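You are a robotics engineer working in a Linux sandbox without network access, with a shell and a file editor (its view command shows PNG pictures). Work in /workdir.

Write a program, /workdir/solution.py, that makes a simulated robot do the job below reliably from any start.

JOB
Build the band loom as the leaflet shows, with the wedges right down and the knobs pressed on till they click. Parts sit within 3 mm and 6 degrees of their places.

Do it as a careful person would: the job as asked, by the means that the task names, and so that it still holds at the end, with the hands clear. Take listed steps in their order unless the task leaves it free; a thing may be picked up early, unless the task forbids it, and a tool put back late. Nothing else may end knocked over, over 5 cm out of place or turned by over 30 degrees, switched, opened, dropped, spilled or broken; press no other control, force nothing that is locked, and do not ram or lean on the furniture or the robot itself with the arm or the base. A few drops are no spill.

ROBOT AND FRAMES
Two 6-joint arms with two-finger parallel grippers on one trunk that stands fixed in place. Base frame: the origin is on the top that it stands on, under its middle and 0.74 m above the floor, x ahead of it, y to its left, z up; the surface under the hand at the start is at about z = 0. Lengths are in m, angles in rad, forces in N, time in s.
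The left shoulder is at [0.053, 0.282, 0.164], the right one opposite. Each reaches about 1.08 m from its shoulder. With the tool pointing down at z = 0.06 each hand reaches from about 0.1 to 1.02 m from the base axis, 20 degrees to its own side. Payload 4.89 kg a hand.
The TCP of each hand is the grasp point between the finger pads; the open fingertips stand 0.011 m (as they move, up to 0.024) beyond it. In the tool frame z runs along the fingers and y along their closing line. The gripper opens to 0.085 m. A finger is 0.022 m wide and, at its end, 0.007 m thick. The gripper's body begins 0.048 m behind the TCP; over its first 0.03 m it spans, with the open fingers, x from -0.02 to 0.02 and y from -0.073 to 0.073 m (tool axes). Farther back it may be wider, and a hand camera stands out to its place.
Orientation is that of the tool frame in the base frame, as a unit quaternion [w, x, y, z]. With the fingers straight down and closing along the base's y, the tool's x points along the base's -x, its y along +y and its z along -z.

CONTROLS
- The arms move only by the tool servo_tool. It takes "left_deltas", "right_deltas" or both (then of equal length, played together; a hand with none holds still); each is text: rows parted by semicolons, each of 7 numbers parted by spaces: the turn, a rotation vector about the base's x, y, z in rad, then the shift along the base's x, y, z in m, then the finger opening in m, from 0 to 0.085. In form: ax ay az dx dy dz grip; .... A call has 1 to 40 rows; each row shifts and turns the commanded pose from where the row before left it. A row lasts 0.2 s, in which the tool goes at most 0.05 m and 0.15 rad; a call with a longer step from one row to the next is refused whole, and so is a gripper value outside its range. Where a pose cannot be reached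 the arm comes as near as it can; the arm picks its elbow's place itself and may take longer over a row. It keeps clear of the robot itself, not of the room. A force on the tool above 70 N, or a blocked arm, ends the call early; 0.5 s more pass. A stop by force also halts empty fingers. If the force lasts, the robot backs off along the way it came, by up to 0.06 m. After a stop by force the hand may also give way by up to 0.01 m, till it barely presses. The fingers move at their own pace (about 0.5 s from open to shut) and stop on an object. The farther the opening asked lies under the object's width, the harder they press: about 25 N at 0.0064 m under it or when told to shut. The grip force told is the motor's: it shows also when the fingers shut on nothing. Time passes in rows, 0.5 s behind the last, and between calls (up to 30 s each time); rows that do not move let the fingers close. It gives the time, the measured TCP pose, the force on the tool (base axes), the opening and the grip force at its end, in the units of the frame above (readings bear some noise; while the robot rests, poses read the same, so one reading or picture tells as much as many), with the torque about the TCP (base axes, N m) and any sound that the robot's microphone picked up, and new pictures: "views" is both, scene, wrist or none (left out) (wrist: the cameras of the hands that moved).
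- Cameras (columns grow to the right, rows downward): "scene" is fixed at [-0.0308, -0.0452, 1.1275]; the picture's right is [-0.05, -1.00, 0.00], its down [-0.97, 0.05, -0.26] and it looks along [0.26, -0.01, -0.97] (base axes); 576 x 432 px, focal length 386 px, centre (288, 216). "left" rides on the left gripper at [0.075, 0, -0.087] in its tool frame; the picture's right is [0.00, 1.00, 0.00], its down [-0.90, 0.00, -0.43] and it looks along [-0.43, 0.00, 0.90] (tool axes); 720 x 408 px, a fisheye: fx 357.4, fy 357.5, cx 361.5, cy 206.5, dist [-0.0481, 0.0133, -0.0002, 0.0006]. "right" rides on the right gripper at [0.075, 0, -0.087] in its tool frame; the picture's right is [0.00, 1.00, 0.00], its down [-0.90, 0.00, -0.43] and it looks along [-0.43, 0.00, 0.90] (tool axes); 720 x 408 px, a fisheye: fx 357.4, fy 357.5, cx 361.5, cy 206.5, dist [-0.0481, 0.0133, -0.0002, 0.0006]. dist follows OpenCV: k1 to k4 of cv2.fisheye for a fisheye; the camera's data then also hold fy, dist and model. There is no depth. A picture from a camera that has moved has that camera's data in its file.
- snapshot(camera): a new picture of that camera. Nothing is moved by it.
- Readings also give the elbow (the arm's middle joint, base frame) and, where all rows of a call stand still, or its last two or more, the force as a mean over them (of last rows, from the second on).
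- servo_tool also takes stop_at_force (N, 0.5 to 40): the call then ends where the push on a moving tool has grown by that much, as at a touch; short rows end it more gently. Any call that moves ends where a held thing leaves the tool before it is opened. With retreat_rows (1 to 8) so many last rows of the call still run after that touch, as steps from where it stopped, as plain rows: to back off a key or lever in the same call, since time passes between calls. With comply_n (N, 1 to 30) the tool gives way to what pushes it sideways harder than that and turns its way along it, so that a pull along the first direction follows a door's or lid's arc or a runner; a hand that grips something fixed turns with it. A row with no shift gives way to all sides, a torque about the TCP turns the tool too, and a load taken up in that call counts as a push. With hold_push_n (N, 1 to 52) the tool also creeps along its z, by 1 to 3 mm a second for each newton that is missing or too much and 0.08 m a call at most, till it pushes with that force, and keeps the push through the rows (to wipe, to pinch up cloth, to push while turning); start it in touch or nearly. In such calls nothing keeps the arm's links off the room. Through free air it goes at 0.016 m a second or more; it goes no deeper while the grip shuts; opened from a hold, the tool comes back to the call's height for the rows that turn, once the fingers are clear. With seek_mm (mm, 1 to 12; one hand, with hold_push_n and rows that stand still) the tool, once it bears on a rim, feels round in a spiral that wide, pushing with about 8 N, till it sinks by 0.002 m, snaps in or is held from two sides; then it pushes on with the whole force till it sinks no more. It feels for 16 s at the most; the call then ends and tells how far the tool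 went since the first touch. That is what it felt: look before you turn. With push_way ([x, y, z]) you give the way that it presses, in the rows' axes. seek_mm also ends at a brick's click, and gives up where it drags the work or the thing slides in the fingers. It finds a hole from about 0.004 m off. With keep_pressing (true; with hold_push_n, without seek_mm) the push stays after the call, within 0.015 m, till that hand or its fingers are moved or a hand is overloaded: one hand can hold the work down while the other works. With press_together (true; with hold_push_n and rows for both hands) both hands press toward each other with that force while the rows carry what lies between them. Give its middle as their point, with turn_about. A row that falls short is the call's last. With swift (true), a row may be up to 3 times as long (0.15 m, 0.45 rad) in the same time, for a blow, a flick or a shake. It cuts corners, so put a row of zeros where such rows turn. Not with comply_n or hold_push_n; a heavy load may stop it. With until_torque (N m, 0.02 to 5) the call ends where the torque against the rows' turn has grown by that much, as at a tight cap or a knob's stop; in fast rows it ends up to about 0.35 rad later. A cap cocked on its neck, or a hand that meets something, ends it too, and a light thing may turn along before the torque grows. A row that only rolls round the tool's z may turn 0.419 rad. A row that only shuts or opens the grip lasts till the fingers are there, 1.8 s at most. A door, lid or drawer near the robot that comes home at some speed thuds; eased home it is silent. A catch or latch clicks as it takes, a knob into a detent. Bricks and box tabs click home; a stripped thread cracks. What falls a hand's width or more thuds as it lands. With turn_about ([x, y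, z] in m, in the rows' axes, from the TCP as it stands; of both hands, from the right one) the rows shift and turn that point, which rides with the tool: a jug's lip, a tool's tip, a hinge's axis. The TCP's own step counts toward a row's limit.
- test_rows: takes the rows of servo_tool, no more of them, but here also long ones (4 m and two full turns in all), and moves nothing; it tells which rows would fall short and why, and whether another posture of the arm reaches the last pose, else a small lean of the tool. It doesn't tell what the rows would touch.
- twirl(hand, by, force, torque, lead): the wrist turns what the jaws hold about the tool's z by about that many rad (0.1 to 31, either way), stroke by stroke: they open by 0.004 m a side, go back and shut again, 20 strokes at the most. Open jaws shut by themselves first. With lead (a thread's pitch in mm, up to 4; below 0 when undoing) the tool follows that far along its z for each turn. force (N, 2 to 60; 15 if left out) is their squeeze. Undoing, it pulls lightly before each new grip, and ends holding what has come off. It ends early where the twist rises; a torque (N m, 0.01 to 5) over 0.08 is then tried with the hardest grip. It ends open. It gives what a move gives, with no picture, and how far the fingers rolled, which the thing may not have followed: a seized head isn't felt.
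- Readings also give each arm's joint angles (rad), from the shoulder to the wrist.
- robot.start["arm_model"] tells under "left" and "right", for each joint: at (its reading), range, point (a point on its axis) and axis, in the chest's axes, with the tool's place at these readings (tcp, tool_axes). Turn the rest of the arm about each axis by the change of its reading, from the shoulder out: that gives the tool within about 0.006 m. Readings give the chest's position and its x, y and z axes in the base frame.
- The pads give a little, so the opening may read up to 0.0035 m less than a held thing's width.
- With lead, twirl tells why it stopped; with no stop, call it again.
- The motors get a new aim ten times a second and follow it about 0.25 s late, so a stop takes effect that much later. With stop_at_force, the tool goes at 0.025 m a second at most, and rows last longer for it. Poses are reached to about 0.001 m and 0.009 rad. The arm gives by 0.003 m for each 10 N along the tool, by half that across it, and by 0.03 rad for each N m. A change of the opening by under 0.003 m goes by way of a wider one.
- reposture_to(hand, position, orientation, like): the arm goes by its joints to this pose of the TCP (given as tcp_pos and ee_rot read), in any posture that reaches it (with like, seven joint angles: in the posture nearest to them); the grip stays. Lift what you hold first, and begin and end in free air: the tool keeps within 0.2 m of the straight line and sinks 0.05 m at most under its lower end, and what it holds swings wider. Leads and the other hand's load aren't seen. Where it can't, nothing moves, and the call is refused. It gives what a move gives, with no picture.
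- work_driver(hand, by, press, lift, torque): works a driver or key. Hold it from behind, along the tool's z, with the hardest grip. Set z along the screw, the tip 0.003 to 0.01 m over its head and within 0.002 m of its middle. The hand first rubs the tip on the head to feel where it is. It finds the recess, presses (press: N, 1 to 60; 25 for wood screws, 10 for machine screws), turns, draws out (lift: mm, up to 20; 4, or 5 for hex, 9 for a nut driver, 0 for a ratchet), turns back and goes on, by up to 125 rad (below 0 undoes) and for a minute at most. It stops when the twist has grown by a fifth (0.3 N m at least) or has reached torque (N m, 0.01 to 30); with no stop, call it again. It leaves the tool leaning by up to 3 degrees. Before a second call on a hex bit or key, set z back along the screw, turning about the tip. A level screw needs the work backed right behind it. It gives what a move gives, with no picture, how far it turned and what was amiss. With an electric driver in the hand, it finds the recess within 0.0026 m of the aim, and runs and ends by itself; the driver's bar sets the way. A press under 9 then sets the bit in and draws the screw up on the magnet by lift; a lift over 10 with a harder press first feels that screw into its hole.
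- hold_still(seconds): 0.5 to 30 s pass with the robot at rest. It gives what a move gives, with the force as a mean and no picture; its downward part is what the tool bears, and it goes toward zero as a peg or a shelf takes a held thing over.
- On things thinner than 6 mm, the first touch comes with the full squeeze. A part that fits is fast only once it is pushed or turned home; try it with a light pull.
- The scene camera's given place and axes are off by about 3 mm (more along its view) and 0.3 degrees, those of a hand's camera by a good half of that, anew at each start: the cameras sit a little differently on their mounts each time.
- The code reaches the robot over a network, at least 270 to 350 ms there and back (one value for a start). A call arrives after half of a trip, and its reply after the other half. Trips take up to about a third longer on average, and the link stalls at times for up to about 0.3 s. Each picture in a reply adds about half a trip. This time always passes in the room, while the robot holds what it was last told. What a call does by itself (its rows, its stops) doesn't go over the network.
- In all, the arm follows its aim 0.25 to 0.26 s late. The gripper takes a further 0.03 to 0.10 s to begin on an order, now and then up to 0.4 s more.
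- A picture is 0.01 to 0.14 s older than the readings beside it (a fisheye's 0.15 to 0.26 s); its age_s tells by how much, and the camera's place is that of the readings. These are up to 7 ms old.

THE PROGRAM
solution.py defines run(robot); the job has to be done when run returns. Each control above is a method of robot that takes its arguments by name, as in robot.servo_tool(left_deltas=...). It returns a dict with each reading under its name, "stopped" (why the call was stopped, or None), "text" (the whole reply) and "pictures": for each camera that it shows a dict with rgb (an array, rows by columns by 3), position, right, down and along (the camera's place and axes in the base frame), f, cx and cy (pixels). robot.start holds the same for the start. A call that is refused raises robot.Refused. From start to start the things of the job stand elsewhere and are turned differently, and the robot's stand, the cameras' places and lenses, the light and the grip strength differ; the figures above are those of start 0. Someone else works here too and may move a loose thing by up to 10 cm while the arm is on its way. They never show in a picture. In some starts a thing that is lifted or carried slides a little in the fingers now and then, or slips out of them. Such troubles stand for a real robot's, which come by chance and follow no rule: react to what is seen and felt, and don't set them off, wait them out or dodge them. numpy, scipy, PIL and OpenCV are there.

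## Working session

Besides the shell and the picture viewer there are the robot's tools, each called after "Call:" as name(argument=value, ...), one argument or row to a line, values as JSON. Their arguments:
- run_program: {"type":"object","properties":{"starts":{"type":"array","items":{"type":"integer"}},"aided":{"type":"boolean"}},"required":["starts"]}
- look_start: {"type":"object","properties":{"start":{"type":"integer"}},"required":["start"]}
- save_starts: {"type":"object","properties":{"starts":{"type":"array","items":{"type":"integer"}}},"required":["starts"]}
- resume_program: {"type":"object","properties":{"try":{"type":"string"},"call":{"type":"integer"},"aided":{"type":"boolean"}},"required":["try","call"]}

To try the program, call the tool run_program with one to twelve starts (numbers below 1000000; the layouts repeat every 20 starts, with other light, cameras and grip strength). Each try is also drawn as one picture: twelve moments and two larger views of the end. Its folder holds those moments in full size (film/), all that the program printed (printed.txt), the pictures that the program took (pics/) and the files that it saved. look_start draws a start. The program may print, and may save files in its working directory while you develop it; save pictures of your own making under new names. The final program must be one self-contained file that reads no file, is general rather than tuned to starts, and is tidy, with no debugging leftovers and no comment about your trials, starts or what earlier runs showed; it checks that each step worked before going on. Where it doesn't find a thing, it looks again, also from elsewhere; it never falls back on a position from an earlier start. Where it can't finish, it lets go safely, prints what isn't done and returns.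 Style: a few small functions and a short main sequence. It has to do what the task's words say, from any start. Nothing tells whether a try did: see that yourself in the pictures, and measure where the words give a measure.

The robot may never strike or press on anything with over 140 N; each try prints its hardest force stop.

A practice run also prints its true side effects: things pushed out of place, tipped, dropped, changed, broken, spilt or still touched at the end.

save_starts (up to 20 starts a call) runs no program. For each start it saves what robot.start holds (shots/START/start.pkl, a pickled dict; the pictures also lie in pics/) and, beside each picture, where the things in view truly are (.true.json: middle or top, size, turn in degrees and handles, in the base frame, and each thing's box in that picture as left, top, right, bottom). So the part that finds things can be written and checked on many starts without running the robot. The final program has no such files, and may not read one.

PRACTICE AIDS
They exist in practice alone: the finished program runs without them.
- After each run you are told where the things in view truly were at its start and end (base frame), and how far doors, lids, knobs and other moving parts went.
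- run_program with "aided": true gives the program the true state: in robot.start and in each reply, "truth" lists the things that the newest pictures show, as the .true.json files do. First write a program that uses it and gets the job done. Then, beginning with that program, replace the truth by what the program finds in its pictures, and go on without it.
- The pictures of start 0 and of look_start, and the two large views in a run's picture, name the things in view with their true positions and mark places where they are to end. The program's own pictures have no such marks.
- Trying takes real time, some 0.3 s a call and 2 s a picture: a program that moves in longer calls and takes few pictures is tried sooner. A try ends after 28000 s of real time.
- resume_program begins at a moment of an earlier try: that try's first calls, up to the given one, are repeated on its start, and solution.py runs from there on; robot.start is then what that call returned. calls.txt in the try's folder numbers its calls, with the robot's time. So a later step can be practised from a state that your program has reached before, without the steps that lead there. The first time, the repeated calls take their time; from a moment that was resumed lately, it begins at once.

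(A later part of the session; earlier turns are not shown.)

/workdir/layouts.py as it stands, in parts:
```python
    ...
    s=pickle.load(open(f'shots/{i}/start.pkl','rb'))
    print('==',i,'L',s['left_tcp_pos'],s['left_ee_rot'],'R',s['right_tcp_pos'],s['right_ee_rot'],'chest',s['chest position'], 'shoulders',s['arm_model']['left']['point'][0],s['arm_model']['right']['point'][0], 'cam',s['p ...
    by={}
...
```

View /workdir/runs/002_start15/pics/000_scene.png

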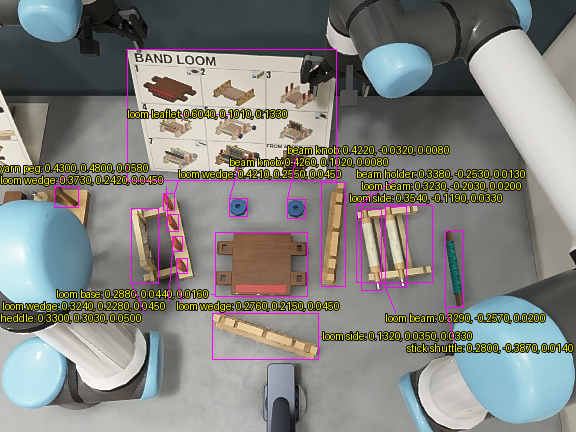

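```bash
cd /workdir; mkdir -p dev; cat > dev/lib0.py <<'E'
import numpy as np, pickle
from scipy.spatial.transform import Rotation as Rot
def rot_of(q): return Rot.from_quat([q[1],q[2],q[3],q[0]])
DOWN=Rot.from_quat([0,1,0,0])
def down(yaw=0,pitch=0,roll=0):
    "yaw about base z, pitch>0: fingers point forward"
    return Rot.from_euler('z',yaw,degrees=True)*Rot.from_euler('y',-pitch,degrees=True)*Rot.from_euler('x',roll,degrees=True)*DOWN
CAM=np.array([0.075,0,-0.087])
class Arm:
    def __init__(s,robot,name):
        s.r=robot; s.n=name; s.take(robot.start); s.grip=min(0.085,s.width)
    def take(s,d):
        s.d=d; s.p=np.array(d[s.n+'_tcp_pos']); s.R=rot_of(d[s.n+'_ee_rot']); s.f=np.array(d[s.n+'_ft_force']); s.width=d[s.n+'_width']; s.tq=np.array(d[s.n+'_ft_torque'])
    def rows(s,rows,**k):
        txt='; '.join(' '.join('%.6f'%v for v in r) for r in rows)
        d=s.r.servo_tool(**{s.n+'_deltas':txt},**k); s.take(d); return d
    def go(s,p=None,R=None,grip=None,step=0.045,**k):
        p=s.p if p is None else np.array(p,float); R=s.R if R is None else R
        if grip is not None: s.grip=grip
        dp=p-s.p; rv=(R*s.R.inv()).as_rotvec()
        n=int(max(1,np.ceil(np.linalg.norm(dp)/step),np.ceil(np.linalg.norm(rv)/0.14)))
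        rows=[[*(rv/n),*(dp/n),s.grip]]*n
        while len(rows)>40:
            s.rows(rows[:40],**k); rows=rows[40:]
        d=s.rows(rows,**k)
        print(s.n,'go',np.round(p,4),'err',np.round((s.p-p)*1000,1),'rot',np.round((s.R*R.inv()).as_rotvec(),3),'f',s.f,'w',s.width,'stop',d['stopped'],'t',d['t'])
        return d
    def look(s,cam,R):
        s.go(np.array(cam)-R.apply(CAM),R)
        return s.r.snapshot(camera=s.n)
E
cat > solution.py <<'E'
import sys,os; sys.path.insert(0,'/workdir/dev')
from lib0 import *
def run(robot):
    print(os.getcwd(), dir(robot))
    r=Arm(robot,'right'); l=Arm(robot,'left')
    n=np.array([-0.81,0,0.59]); u=np.array([0.59,0,0.81]); c=np.array([0.599,-0.07,0.133])
    r.go([0.40,-0.27,0.33],down(0,29))
    d=r.look(c+n*0.30,down(0,29)); print(d['text']); print(d.keys())
    for a in (0.09,-0.005,-0.095):
        for b in (0.13,0,-0.13):
            r.look(c+n*0.165+u*(a-0.005)+np.array([0,b,0]),down(0,29))
E
```

```text
(no output)
```

Call:
run_program(
  starts=[0],
  aided=true,
)

```text
start 0: the program ran to its end; ended at 26 s after 21 calls; force stops 0; side effects: none; picture: runs/003_start0/film.png
truly, at the start (base frame, m): loom base middle [0.29, -0.06, 0.016], turned -102.0 degrees; loom side middle [0.296, 0.104, 0.033], turned -99.0 degrees; loom side middle [0.335, -0.229, 0.033], turned -88.0 degrees; loom wedge middle [0.159, 0.182, 0.045], turned -83.0 degrees; loom wedge middle [0.208, 0.188, 0.045], turned -83.0 degrees; loom wedge middle [0.258, 0.194, 0.045], turned -83.0 degrees; loom wedge middle [0.308, 0.2, 0.045], turned -83.0 degrees; heddle middle [0.225, 0.26, 0.05], turned 7.0 degrees; loom beam middle [0.318, -0.287, 0.02], turned -89.0 degrees; loom beam middle [0.319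, -0.342, 0.02], turned -89.0 degrees; stick shuttle middle [0.269, -0.504, 0.014], turned 4.0 degrees; beam knob middle [0.441, 0.007, 0.008], turned -9.0 degrees; beam knob middle [0.463, -0.137, 0.008], turned -81.0 degrees; loom leaflet middle [0.599, -0.07, 0.133], turned -90.0 degrees; beam holder middle [0.327, -0.339, 0.013], turned -89.0 degrees; yarn peg middle [0.43, 0.38, 0.058], turned -90.0 degrees
truly, at the end (base frame, m): loom base middle [0.29, -0.06, 0.016], turned -102.0 degrees; loom side middle [0.296, 0.104, 0.033], turned -99.0 degrees; loom side middle [0.335, -0.229, 0.033], turned -88.0 degrees; loom wedge middle [0.159, 0.182, 0.045], turned -83.0 degrees; loom wedge middle [0.208, 0.188, 0.045], turned -83.0 degrees; loom wedge middle [0.258, 0.194, 0.045], turned -83.0 degrees; loom wedge middle [0.308, 0.2, 0.045], turned -83.0 degrees; heddle middle [0.225, 0.26, 0.05], turned 7.0 degrees; loom beam middle [0.318, -0.287, 0.02], turned -89.0 degrees; loom beam middle [0.319, -0.342, 0.02], turned -89.0 degrees; stick shuttle middle [0.269, -0.504, 0.014], turned 4.0 degrees; beam knob middle [0.441, 0.007, 0.008], turned -9.0 degrees; beam knob middle [0.463, -0.137, 0.008], turned -81.0 degrees; loom leaflet middle [0.599, -0.07, 0.133], turned -90.0 degrees; beam holder middle [0.327, -0.339, 0.013], turned -89.0 degrees; yarn peg middle [0.43, 0.38, 0.058], turned -90.0 degrees
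/workdir/runs/003_start0 ['Refused', '__class__', '__delattr__', '__dict__', '__dir__', '__doc__', '__eq__', '__firstlineno__', '__format__', '__ge__', '__getattr__', '__getattribute__', '__getstate__', '__gt__', '__hash__', '__init__', '__init_subclass__', '__le__', '__lt__', '__module__', '__ne__', '__new__', '__reduce__', '__reduce_ex__', '__repr__', '__setattr__', '__sizeof__', '__static_attributes__', '__str__', '__subclasshook__', '__weakref__', '_answer', '_n', 'start']
right go [ 0.4  -0.27  0.33] err [-0.3  0.4  0.1] rot [0.004 0.001 0.001] f [0.  0.2 0.8] w 0.0852 stop None t 1.7
right go [ 0.4638 -0.07    0.2703] err [0.4 0.7 0.1] rot [-0.004  0.001 -0.001] f [ 0.   0.3 -0.4] w 0.0852 stop None t 3.7
taken
dict_keys(['stopped', 'text', 'taken', 'truth', 'pictures'])
right go [0.6233 0.06   0.2595] err [ 0.9 -0.4 -0.5] rot [-0.004  0.001 -0.001] f [ 0.   0.1 -0.3] w 0.0852 stop None t 6.7
right go [ 0.6233 -0.07    0.2595] err [ 0.6 -0.4 -1.2] rot [ 0.006 -0.001  0.002] f [-0.5 -0.4  0. ] w 0.0852 stop None t 9.3
right go [ 0.6233 -0.2     0.2595] err [-0.4  0.7  0.7] rot [ 0.003 -0.006  0.005] f [ 0.8 -0.5  0.7] w 0.0852 stop None t 11.1
right go [0.5672 0.06   0.1825] err [-0.4 -2.6  0.5] rot [-0.005  0.001 -0.005] f [0.5 0.8 0.1] w 0.0852 stop None t 14.5
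right go [ 0.5672 -0.07    0.1825] err [-1.5 -0.7  0.5] rot [ 0.002  0.007 -0.001] f [ 0.  -0.4  0.2] w 0.0852 stop None t 16.3
right go [ 0.5672 -0.2     0.1825] err [ 0.2  0.8 -1.3] rot [-0.003 -0.001  0.003] f [-0.1  0.5  0.1] w 0.0852 stop None t 18.9
right go [0.5141 0.06   0.1096] err [-0.4  2.5  0.4] rot [-0.003  0.001 -0.003] f [0.4 0.2 0.1] w 0.0852 stop None t 21.5
right go [ 0.5141 -0.07    0.1096] err [-0.2 -0.3 -0.3] rot [0.005 0.001 0.003] f [-1.1 -0.2 -0.8] w 0.0852 stop None t 23.3
right go [ 0.5141 -0.2     0.1096] err [ 0.7 -0.9  0.9] rot [ 0.002 -0.001 -0.001] f [ 0.7  0.4 -0.3] w 0.0852 stop None t 25.1
```

```bash
cd /workdir; ls runs/003_start0 runs/003_start0/pics; cat runs/003_start0/calls.txt | cut -c1-250 | head -30; python3 -c "
from PIL import Image
import glob
fs=sorted(glob.glob('runs/003_start0/pics/*right.png'))
print(fs)
fs=fs[-10:]
Image.open(fs[0]).rotate(180).resize((1440,816),Image.LANCZOS).save('a.png')
for j in range(3):
  W=Image.new('RGB',(1680,816))
  for i in range(3):
    W.paste(Image.open(fs[1+3*j+i]).rotate(180).crop((220,0,500,408)).resize((560,816),Image.LANCZOS),(i*560,0))
  W.save(f'b{j}.png')
"
```

```text
runs/003_start0:
calls.txt
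film
film.png
pics
printed.txt
solution.py

runs/003_start0/pics:
000_left.json
000_left.png
000_right.json
000_right.png
000_scene.json
000_scene.png
003_right.json
003_right.png
006_right.json
006_right.png
008_right.json
008_right.png
010_right.json
010_right.png
013_right.json
013_right.png
015_right.json
015_right.png
017_right.json
017_right.png
020_right.json
020_right.png
022_right.json
022_right.png
024_right.json
024_right.png
1 1.7 s servo_tool
2 3.7 s servo_tool
3 4.0 s snapshot
4 6.7 s servo_tool
5 7.0 s snapshot
6 9.3 s servo_tool
7 9.6 s snapshot
8 11.1 s servo_tool
9 11.4 s snapshot
10 14.5 s servo_tool
11 14.8 s snapshot
12 16.3 s servo_tool
13 16.6 s snapshot
14 18.9 s servo_tool
15 19.1 s snapshot
16 21.5 s servo_tool
17 21.8 s snapshot
18 23.3 s servo_tool
19 23.6 s snapshot
20 25.1 s servo_tool
21 25.4 s snapshot
['runs/003_start0/pics/000_right.png', 'runs/003_start0/pics/003_right.png', 'runs/003_start0/pics/006_right.png', 'runs/003_start0/pics/008_right.png', 'runs/003_start0/pics/010_right.png', 'runs/003_start0/pics/013_right.png', 'runs/003_start0/pics/015_right.png', 'runs/003_start0/pics/017_right.png', 'runs/003_start0/pics/020_right.png', 'runs/003_start0/pics/022_right.png', 'runs/003_start0/pics/024_right.png']
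```

View /workdir/a.png

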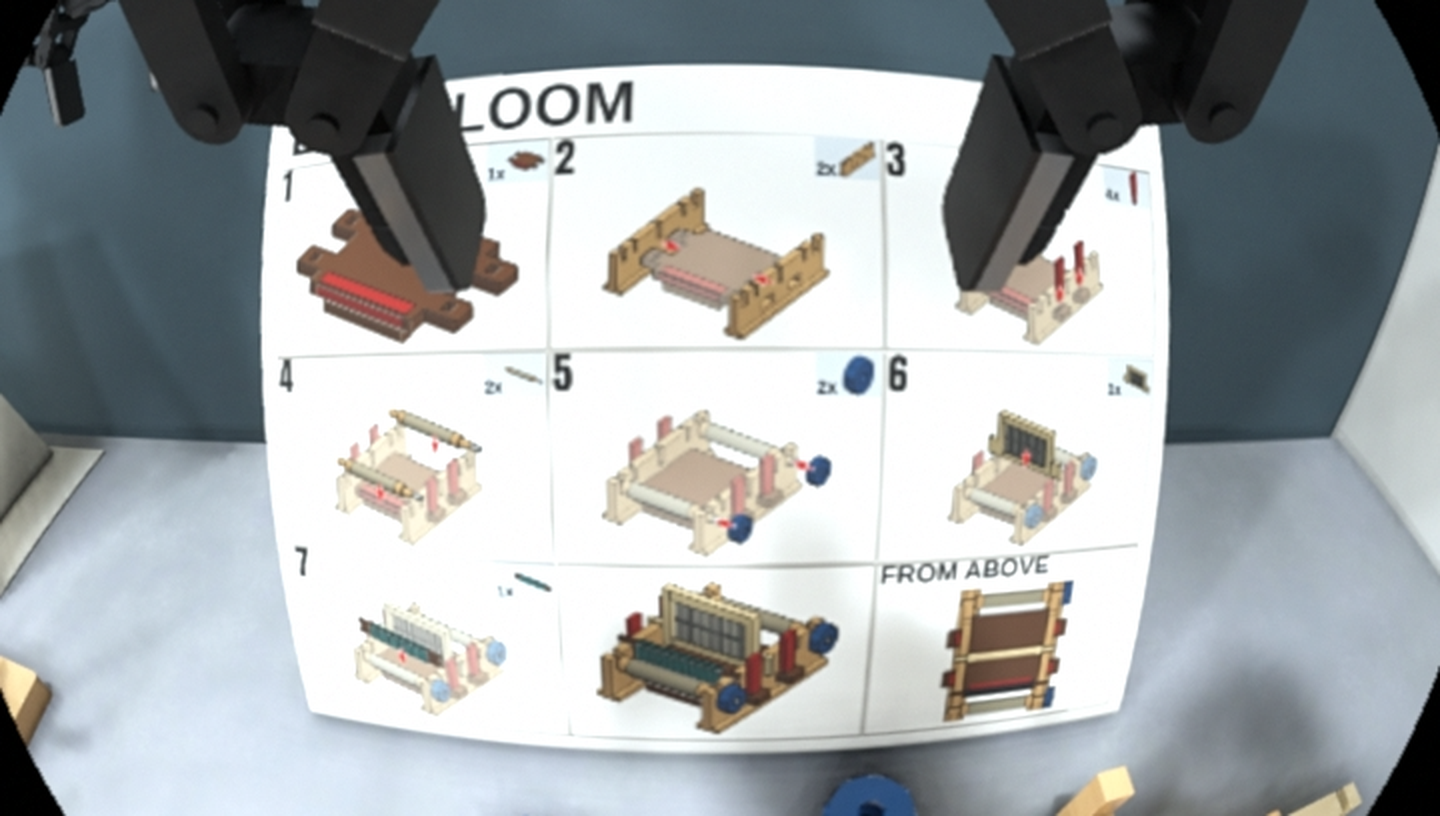

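View /workdir/b0.png

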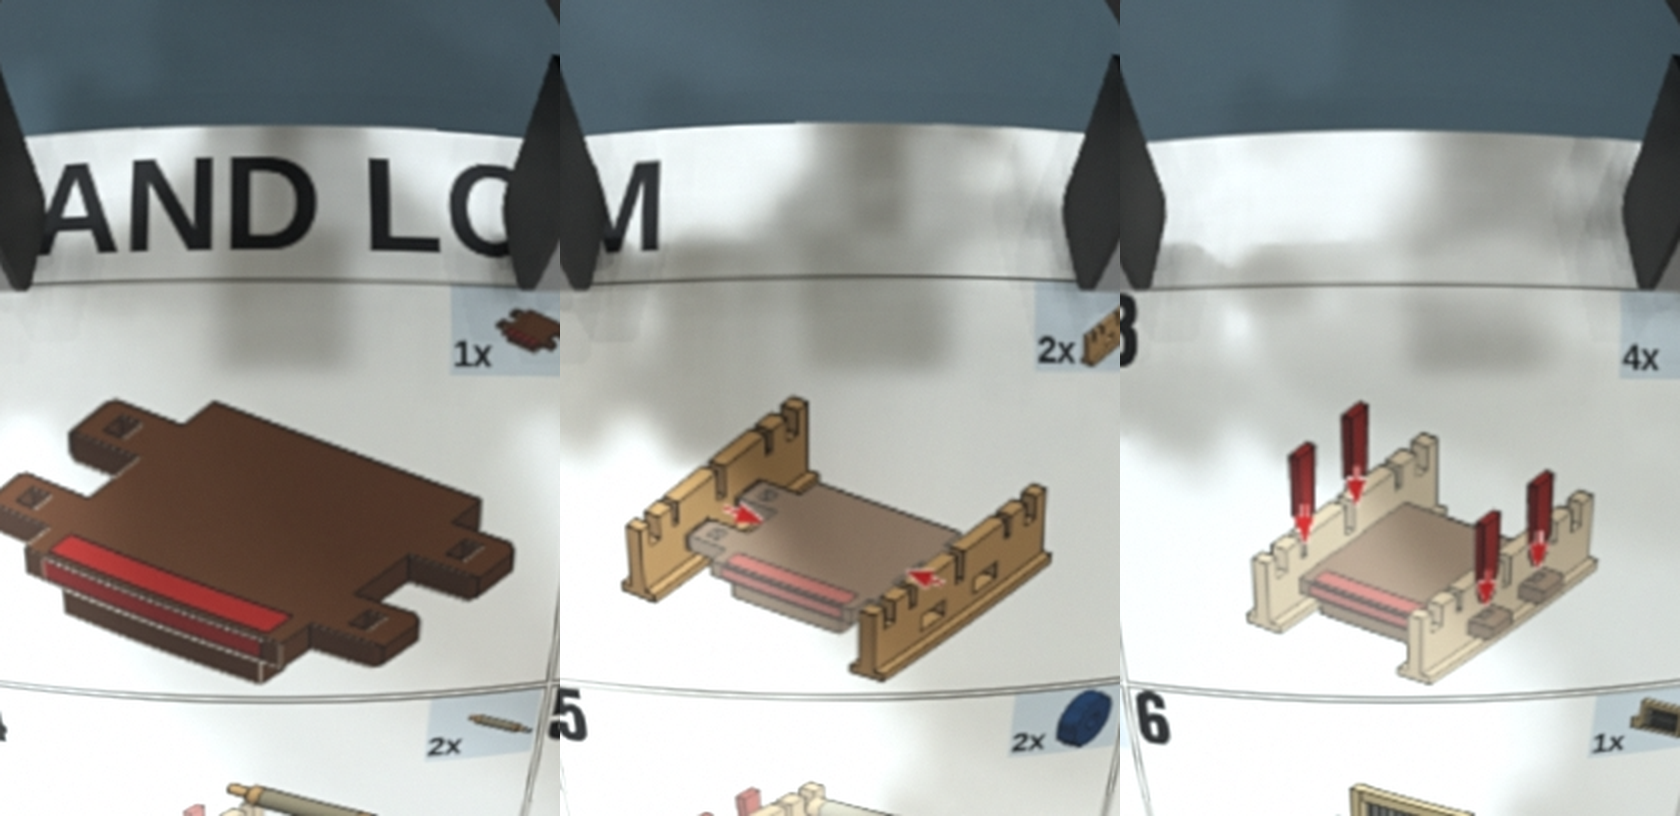

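View /workdir/b1.png

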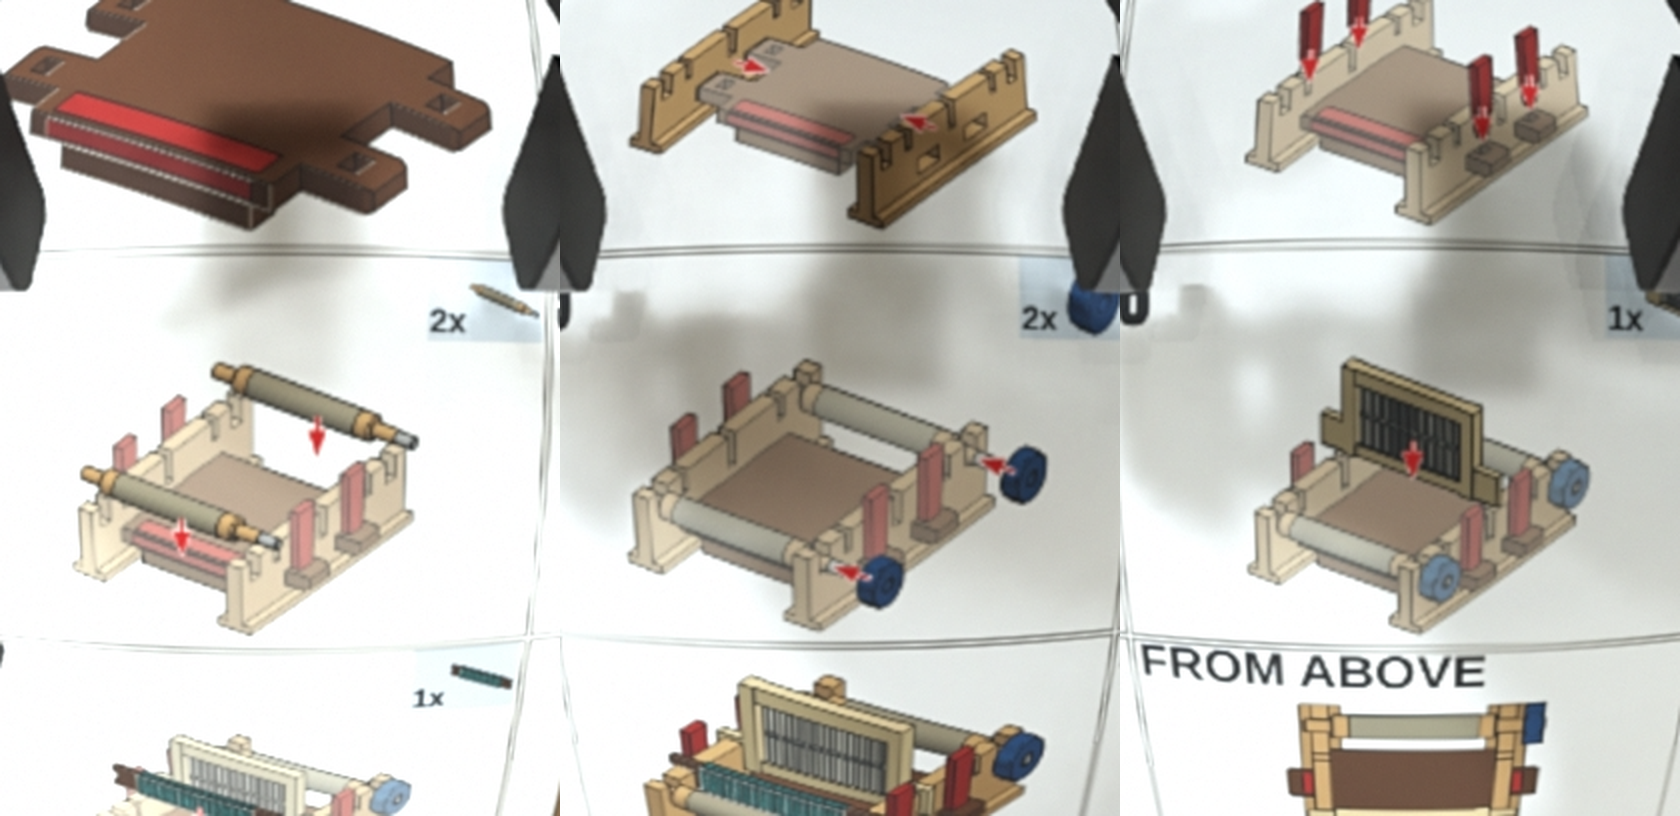

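View /workdir/b2.png

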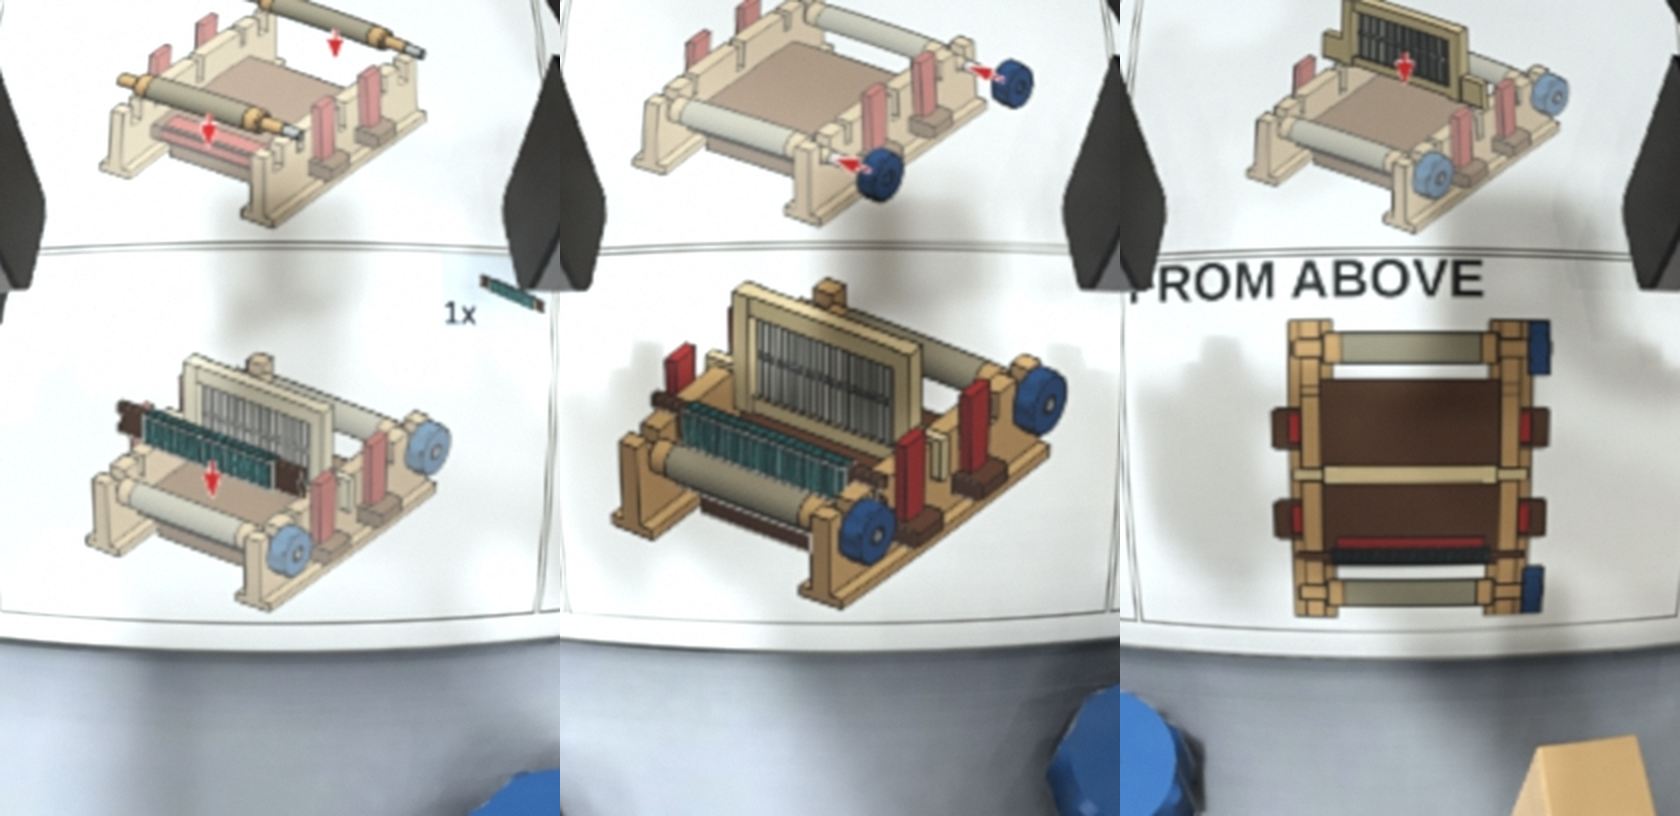

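```bash
cd /workdir; cat >> dev/lib0.py <<'E'
SHOTS=[]
def shoot(arm,target,dist,yaw,pitch,tag=''):
    "camera looks at target; pitch = tool tilt"
    R=down(yaw,pitch); along=R.apply([-0.43,0,0.903])
    cam=np.array(target)-dist*along
    p=cam-R.apply(CAM)
    if max(p[2],arm.p[2])<0.2 and np.linalg.norm(p-arm.p)>0.03: arm.go(np.r_[arm.p[:2],0.2])
    arm.go(p,R)
    d=arm.r.hold_still(seconds=0.5); arm.take(d)
    d=arm.r.snapshot(camera=arm.n)
    pic=d['pictures'][arm.n]
    SHOTS.append(dict(pic=pic,p=arm.p,R=arm.R.as_matrix(),tag=tag,hand=arm.n,truth=d.get('truth')))
    pickle.dump(SHOTS,open('shots.pkl','wb'))
E
cat > solution.py <<'E'
import sys,os; sys.path.insert(0,'/workdir/dev')
from lib0 import *
def run(robot):
    r=Arm(robot,'right'); l=Arm(robot,'left')
    l.go([0.45,0.45,0.35])
    r.go([0.35,-0.27,0.33])
    shoot(r,[0.29,-0.06,0.03],0.42,0,-25,'over')
    shoot(r,[0.29,-0.06,0.03],0.22,-12,-25,'base top')
    shoot(r,[0.29,-0.06,0.02],0.24,-12,25,'base front')
    shoot(r,[0.296,0.104,0.04],0.21,81,25,'side from -y')
    shoot(r,[0.296,0.104,0.05],0.18,81,-25,'side top')
    shoot(r,[0.235,0.19,0.06],0.2,97,10,'wedges')
    shoot(r,[0.441,0.007,0.016],0.16,0,-25,'knob top')
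    shoot(r,[0.441,0.007,0.01],0.17,0,10,'knob')
    shoot(r,[0.318,-0.31,0.02],0.2,90,-25,'beams top')
    shoot(r,[0.225,-0.29,0.02],0.15,90,-25,'beams stub')
    shoot(r,[0.318,-0.31,0.02],0.22,90,20,'beams side')
    shoot(r,[0.269,-0.504,0.014],0.18,94,-25,'shuttle top')
    shoot(r,[0.269,-0.504,0.014],0.2,-86,20,'shuttle side')
    r.go([0.35,-0.35,0.33],down())
    shoot(l,[0.23,0.225,0.07],0.2,-83,-25,'wedges top')
    shoot(l,[0.225,0.26,0.05],0.22,-83,25,'heddle')
    shoot(l,[0.159,0.182,0.05],0.2,7,10,'wedge end')
E
```

```text
(no output)
```

Call:
run_program(
  starts=[0],
)

```text
start 0: the program ran to its end; ended at 86 s after 63 calls; force stops 0; side effects: none; picture: runs/004_start0/film.png
truly, at the start (base frame, m): loom base middle [0.29, -0.06, 0.016], turned -102.0 degrees; loom side middle [0.296, 0.104, 0.033], turned -99.0 degrees; loom side middle [0.335, -0.229, 0.033], turned -88.0 degrees; loom wedge middle [0.159, 0.182, 0.045], turned -83.0 degrees; loom wedge middle [0.208, 0.188, 0.045], turned -83.0 degrees; loom wedge middle [0.258, 0.194, 0.045], turned -83.0 degrees; loom wedge middle [0.308, 0.2, 0.045], turned -83.0 degrees; heddle middle [0.225, 0.26, 0.05], turned 7.0 degrees; loom beam middle [0.318, -0.287, 0.02], turned -89.0 degrees; loom beam middle [0.319, -0.342, 0.02], turned -89.0 degrees; stick shuttle middle [0.269, -0.504, 0.014], turned 4.0 degrees; beam knob middle [0.441, 0.007, 0.008], turned -9.0 degrees; beam knob middle [0.463, -0.137, 0.008], turned -81.0 degrees; loom leaflet middle [0.599, -0.07, 0.133], turned -90.0 degrees; beam holder middle [0.327, -0.339, 0.013], turned -89.0 degrees; yarn peg middle [0.43, 0.38, 0.058], turned -90.0 degrees
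truly, at the end (base frame, m): loom base middle [0.29, -0.06, 0.016], turned -102.0 degrees; loom side middle [0.296, 0.104, 0.033], turned -99.0 degrees; loom side middle [0.335, -0.229, 0.033], turned -88.0 degrees; loom wedge middle [0.159, 0.182, 0.045], turned -83.0 degrees; loom wedge middle [0.208, 0.188, 0.045], turned -83.0 degrees; loom wedge middle [0.258, 0.194, 0.045], turned -83.0 degrees; loom wedge middle [0.308, 0.2, 0.045], turned -83.0 degrees; heddle middle [0.225, 0.26, 0.05], turned 7.0 degrees; loom beam middle [0.318, -0.287, 0.02], turned -89.0 degrees; loom beam middle [0.319, -0.342, 0.02], turned -89.0 degrees; stick shuttle middle [0.269, -0.504, 0.014], turned 4.0 degrees; beam knob middle [0.441, 0.007, 0.008], turned -9.0 degrees; beam knob middle [0.463, -0.137, 0.008], turned -81.0 degrees; wedge holder middle [0.229, 0.228, 0.014], turned -83.0 degrees; yarn peg middle [0.25, 0.38, 0.058], turned -90.0 degrees; yarn peg middle [0.31, 0.38, 0.058], turned -90.0 degrees
 t 28.9
right go [0.2383 0.1631 0.1503] err [ 0.3 -0.   0.5] rot [ 0.    -0.006 -0.003] f [ 0.2 -0.6 -0.5] w 0.0852 stop None t 30.7
right go [0.2387 0.1629 0.2   ] err [-1.  -0.5  0. ] rot [-0.     0.    -0.001] f [-0.1  0.4  0.3] w 0.0852 stop None t 33.6
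right go [0.4709 0.007  0.0655] err [ 0.5  0.  -0.1] rot [ 0.002  0.001 -0.002] f [-0.1 -0.5  0. ] w 0.0852 stop None t 37.1
right go [0.4713 0.007  0.2   ] err [-0.1 -0.9  1.1] rot [-0.    -0.002 -0.   ] f [-0.7  0.9 -0.6] w 0.0852 stop None t 40.2
right go [0.4313 0.007  0.0758] err [ 0.2  0.7 -1.1] rot [-0.002  0.004  0.004] f [-1.1 -0.2  0. ] w 0.0852 stop None t 42.0
right go [0.4316 0.0077 0.2   ] err [-0.6  0.   0.4] rot [ 0.002 -0.002  0.   ] f [ 0.8 -0.6  0.3] w 0.0852 stop None t 45.1
right go [ 0.318  -0.2804  0.1095] err [-0.4 -0.3 -0.5] rot [ 0.     0.002 -0.002] f [ 0.  -0.1  0.8] w 0.0852 stop None t 48.2
right go [ 0.3178 -0.2803  0.2   ] err [-0.2  0.2  0.4] rot [ 0.002 -0.001  0.002] f [-0.6 -0.5  0.2] w 0.0852 stop None t 51.4
right go [ 0.225  -0.26    0.0595] err [ 0.4 -0.5 -0.8] rot [-0.001 -0.001  0.002] f [-0.3  0.8  0.2] w 0.0852 stop None t 52.9
right go [ 0.2256 -0.2605  0.2   ] err [-0.6 -0.3 -0.4] rot [ 0.003 -0.002  0.002] f [-0.1  0.7  0.8] w 0.0852 stop None t 56.2
right go [ 0.318  -0.3666  0.1182] err [1.  0.9 0.7] rot [0.002 0.    0.006] f [-1.1  0.6  0.4] w 0.0852 stop None t 58.2
right go [ 0.3191 -0.3659  0.2   ] err [-1.5 -0.5 -0.2] rot [-0.009  0.    -0.001] f [0.1 0.1 0.9] w 0.0852 stop None t 61.1
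right go [ 0.2669 -0.4743  0.0835] err [ 7.4 12.7 12.9] rot [ 0.092  0.001 -0.013] f [ 0.7 -0.2 -0.2] w 0.0852 stop None t 63.1
right go [ 0.266  -0.4618  0.0982] err [ 6.5 -0.6 -1.5] rot [-0.057  0.854  2.368] f [-0.5  0.  -0.8] w 0.0852 stop None t 66.6
right go [ 0.35 -0.35  0.33] err [-1.6  0.4  0.3] rot [-0.004  0.     0.   ] f [ 0.6 -0.4 -0.9] w 0.0852 stop None t 70.7
left go [0.2336 0.1956 0.1595] err [0.7 0.1 0.2] rot [ 0.005 -0.002 -0.001] f [ 0.  -0.7  0. ] w 0.0854 stop None t 73.7
left go [0.2347 0.196  0.2   ] err [-0.5  0.2  0.1] rot [-0.002 -0.002  0.001] f [ 0.7 -0.2 -0.6] w 0.0854 stop None t 76.4
left go [0.2171 0.3245 0.1429] err [  6.9 -51.7  22.6] rot [ 0.341  0.045 -0.004] f [-0.4  0.  -0.2] w 0.0854 stop None t 78.2
left go [0.224  0.2728 0.2   ] err [0.4 0.1 0.3] rot [0. 0. 0.] f [-0.2 -0.4  0.7] w 0.0854 stop None t 81.0
left go [0.1321 0.1787 0.1403] err [-0.7  0.3 -0.8] rot [ 0.008 -0.002 -0.003] f [ 0.1 -0.2 -0.1] w 0.0854 stop None t 84.1
```

```bash
cd /workdir; cat > dev/mont.py <<'E'
import pickle,sys,numpy as np,cv2
def mont(ims,cols,out,tags=None):
    h,w=ims[0].shape[:2]; rows=(len(ims)+cols-1)//cols
    W=np.zeros((rows*h,cols*w,3),np.uint8)
    for i,im in enumerate(ims):
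        im=np.ascontiguousarray(im).copy()
        if tags: cv2.putText(im,str(tags[i]),(5,18),0,0.55,(255,255,0),2)
        W[i//cols*h:i//cols*h+im.shape[0],i%cols*w:i%cols*w+im.shape[1]]=im
    cv2.imwrite(out,W[...,::-1])
E
python3 -c "
import sys; sys.path.insert(0,'dev')
from mont import *
S=pickle.load(open('runs/004_start0/shots.pkl','rb'))
mont([s['pic']['rgb'] for s in S[:8]],2,'a.png',[(i,s['tag']) for i,s in enumerate(S[:8])])
mont([s['pic']['rgb'] for s in S[8:]],2,'b.png',[(i+8,s['tag']) for i,s in enumerate(S[8:])])
"
```

```text
(no output)
```

View /workdir/a.png

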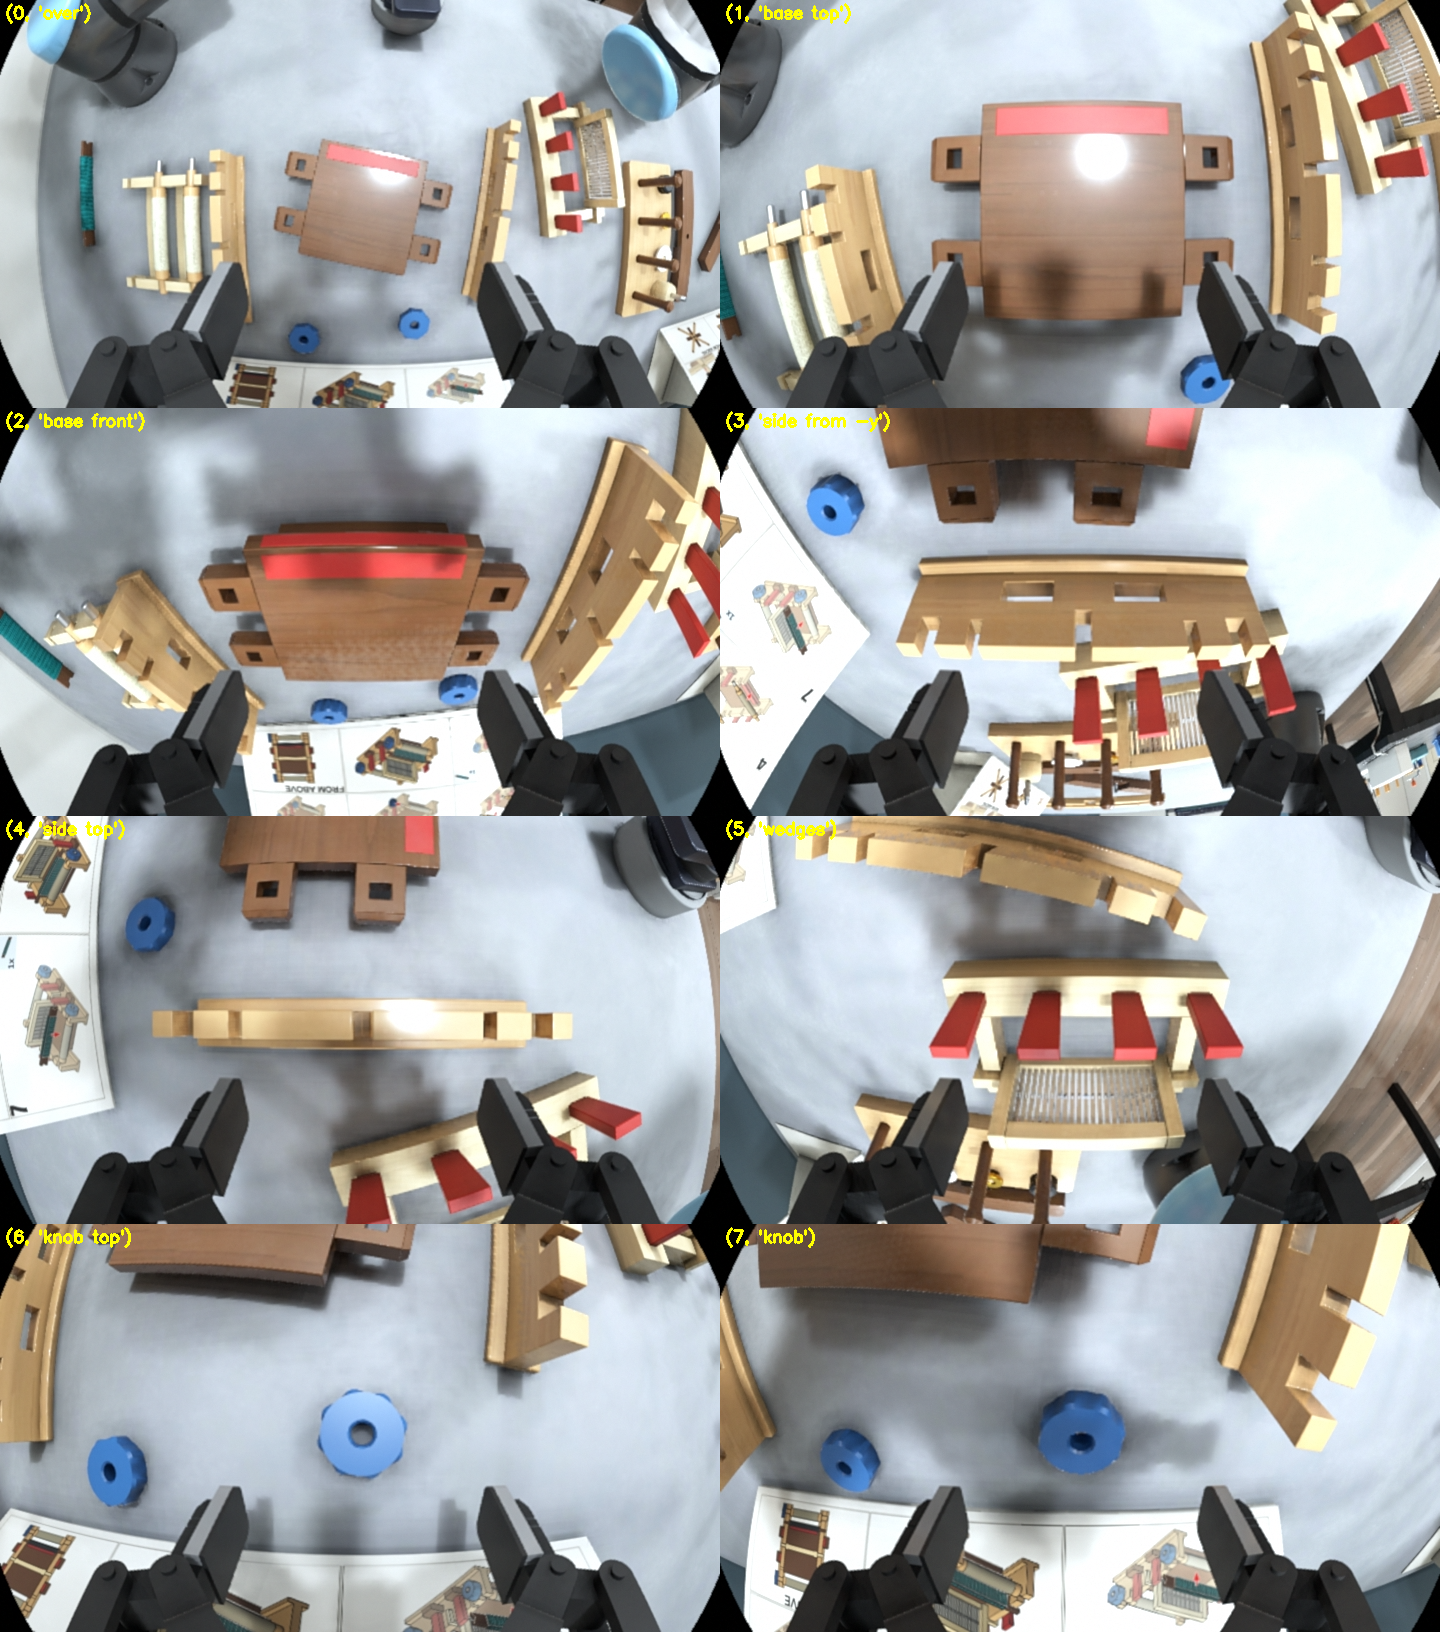

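View /workdir/b.png

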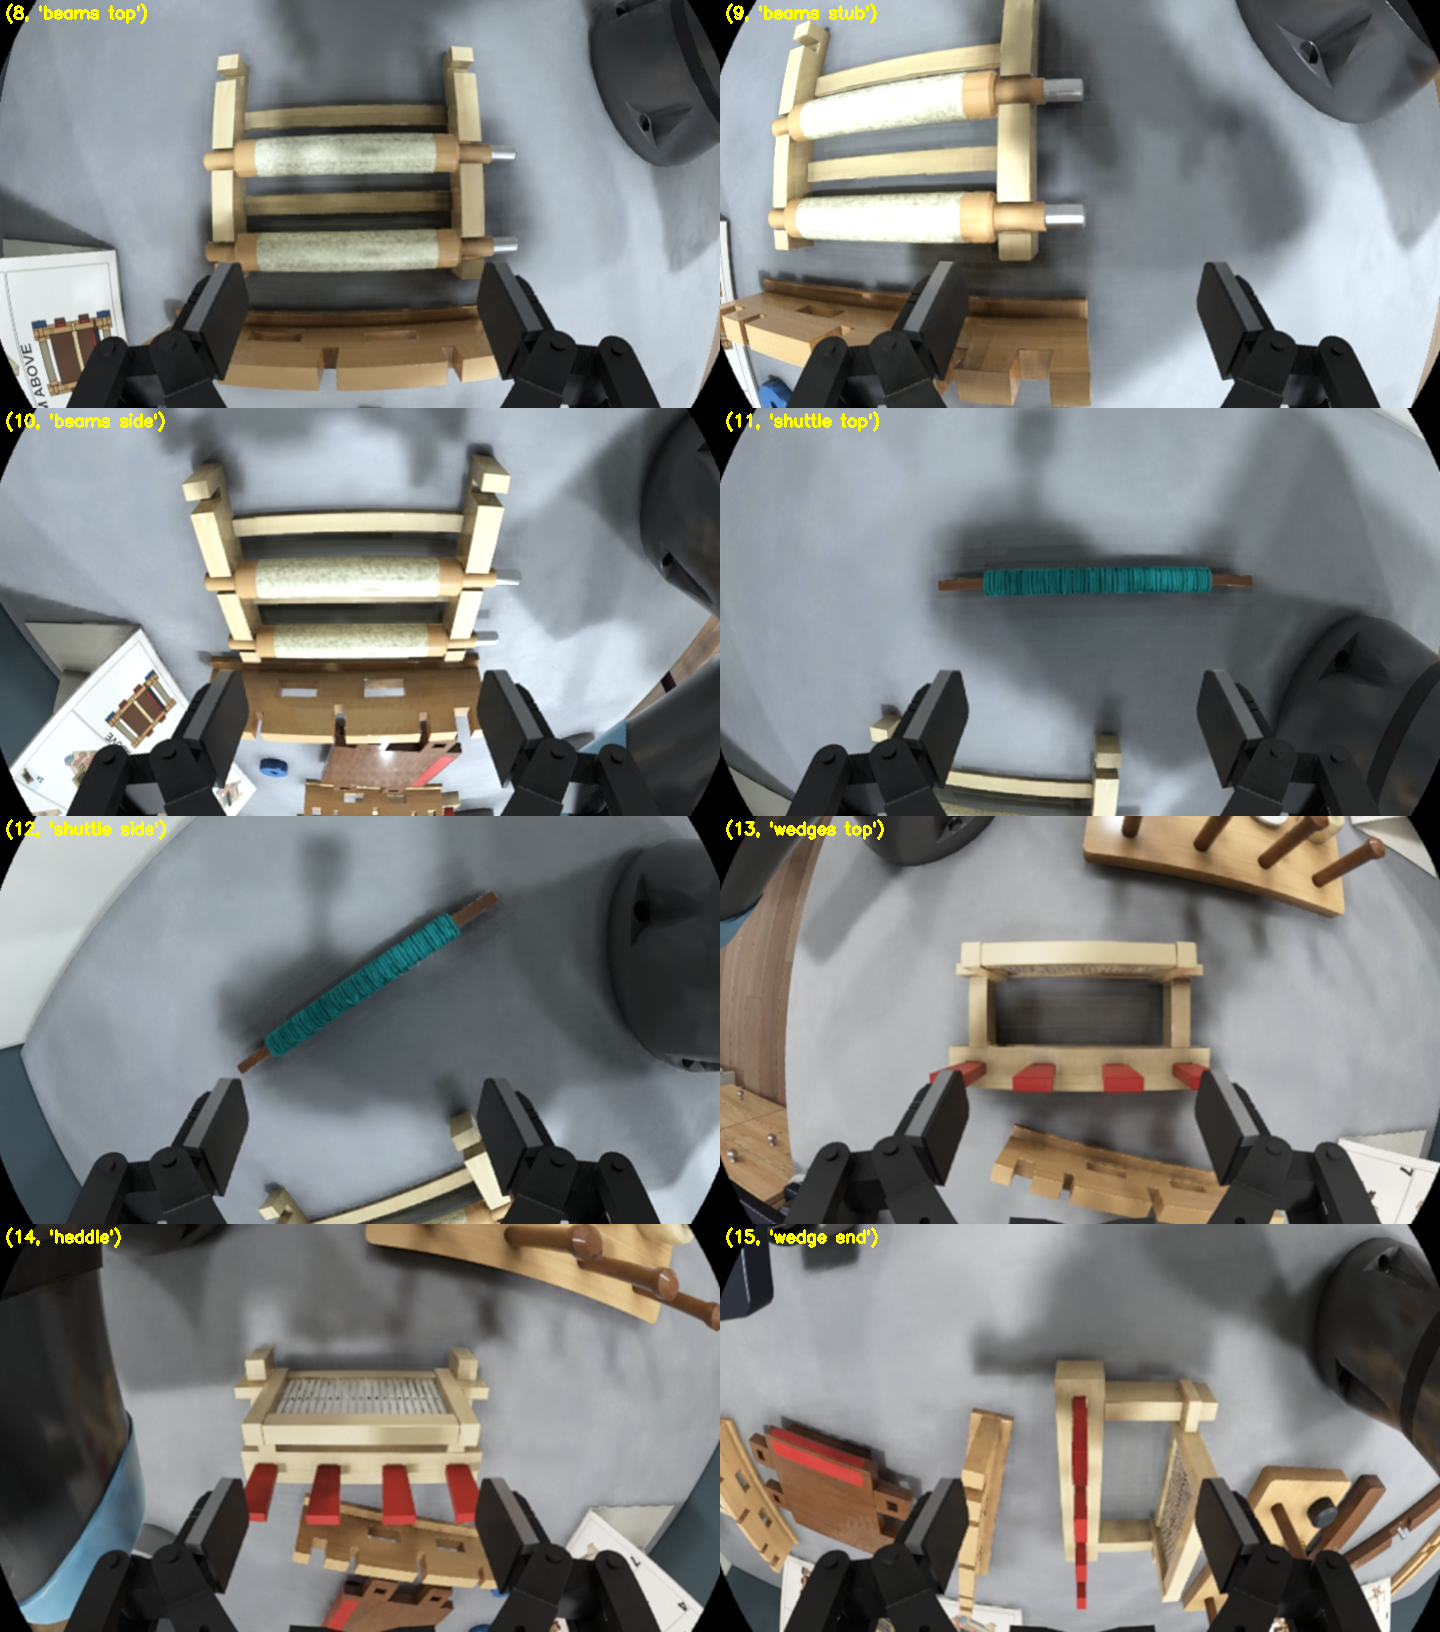

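```bash
cd /workdir; cat > dev/geo.py <<'E'
import numpy as np,cv2,pickle
from mont import mont
def proj(pic,P):
    d=np.asarray(P,float)-pic['position']
    x,y,z=d@pic['right'],d@pic['down'],d@pic['along']
    if 'dist' in pic:
        r=np.hypot(x,y)+1e-12; t=np.arctan2(r,z); k=pic['dist']; t2=t*t
        s=t*(1+t2*(k[0]+t2*(k[1]+t2*(k[2]+t2*k[3]))))/r
        return np.stack([pic['cx']+pic['f']*x*s,pic['cy']+pic['fy']*y*s],-1)
    return np.stack([pic['cx']+pic['f']*x/z,pic['cy']+pic['f']*y/z],-1)
def frame(x,y,yaw,z=0):
    c,s=np.cos(np.radians(yaw)),np.sin(np.radians(yaw))
    T=np.eye(4); T[:3,:3]=[[c,-s,0],[s,c,0],[0,0,1]]; T[:3,3]=[x,y,z]; return T
def rect(pic,T,ax,level,ur,vr,ppm=6,grid=10):
    "ax like 'xy': plane in the part frame; units mm"
    iu,iv='xyz'.index(ax[0]),'xyz'.index(ax[1]); iw=3-iu-iv
    u=np.arange(ur[0],ur[1],1/ppm); v=np.arange(vr[1],vr[0],-1/ppm)
    U,V=np.meshgrid(u,v); P=np.zeros(U.shape+(3,)); P[...,iu]=U; P[...,iv]=V; P[...,iw]=level
    px=proj(pic,P/1000@T[:3,:3].T+T[:3,3]).astype(np.float32)
    im=cv2.remap(pic['rgb'],px[...,0],px[...,1],cv2.INTER_CUBIC)
    if grid:
        o=im.copy()
        for g in range(int(np.ceil(ur[0]/grid))*grid,int(ur[1])+1,grid):
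            c=int(round((g-ur[0])*ppm)); cv2.line(o,(c,0),(c,im.shape[0]),(0,255,0),1)
        for g in range(int(np.ceil(vr[0]/grid))*grid,int(vr[1])+1,grid):
            c=int(round((vr[1]-g)*ppm)); cv2.line(o,(0,c),(im.shape[1],c),(0,255,0),1)
        im=cv2.addWeighted(im,0.7,o,0.3,0)
        for g in range(int(np.ceil(ur[0]/grid))*grid,int(ur[1])+1,grid):
            cv2.putText(im,str(g),(int((g-ur[0])*ppm)-8,12),0,0.4,(0,0,255),1)
        for g in range(int(np.ceil(vr[0]/grid))*grid,int(vr[1])+1,grid):
            cv2.putText(im,str(g),(0,int((vr[1]-g)*ppm)+4),0,0.4,(0,0,255),1)
    return im
def stack(ims,out):
    w=max(i.shape[1] for i in ims)
    W=np.vstack([np.pad(i,((0,4),(0,w-i.shape[1]),(0,0))) for i in ims]); cv2.imwrite(out,W[...,::-1])
E
python3 -c "
import sys; sys.path.insert(0,'dev')
from geo import *
S=[s['pic'] for s in pickle.load(open('runs/004_start0/shots.pkl','rb'))]
B=frame(0.29,-0.06,-102); D=frame(0.296,0.104,-99+90)
stack([rect(S[1],B,'xy',32,(-110,110),(-80,80)),rect(S[2],B,'xz',-70,(-110,110),(-5,40))],'a.png')
stack([rect(S[3],D,'xz',-8,(-120,120),(-5,75)),rect(S[4],D,'xy',66,(-120,120),(-25,25)),rect(S[4],D,'xy',6,(-120,120),(-25,25))],'b.png')
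"
```

```text
(no output)
```

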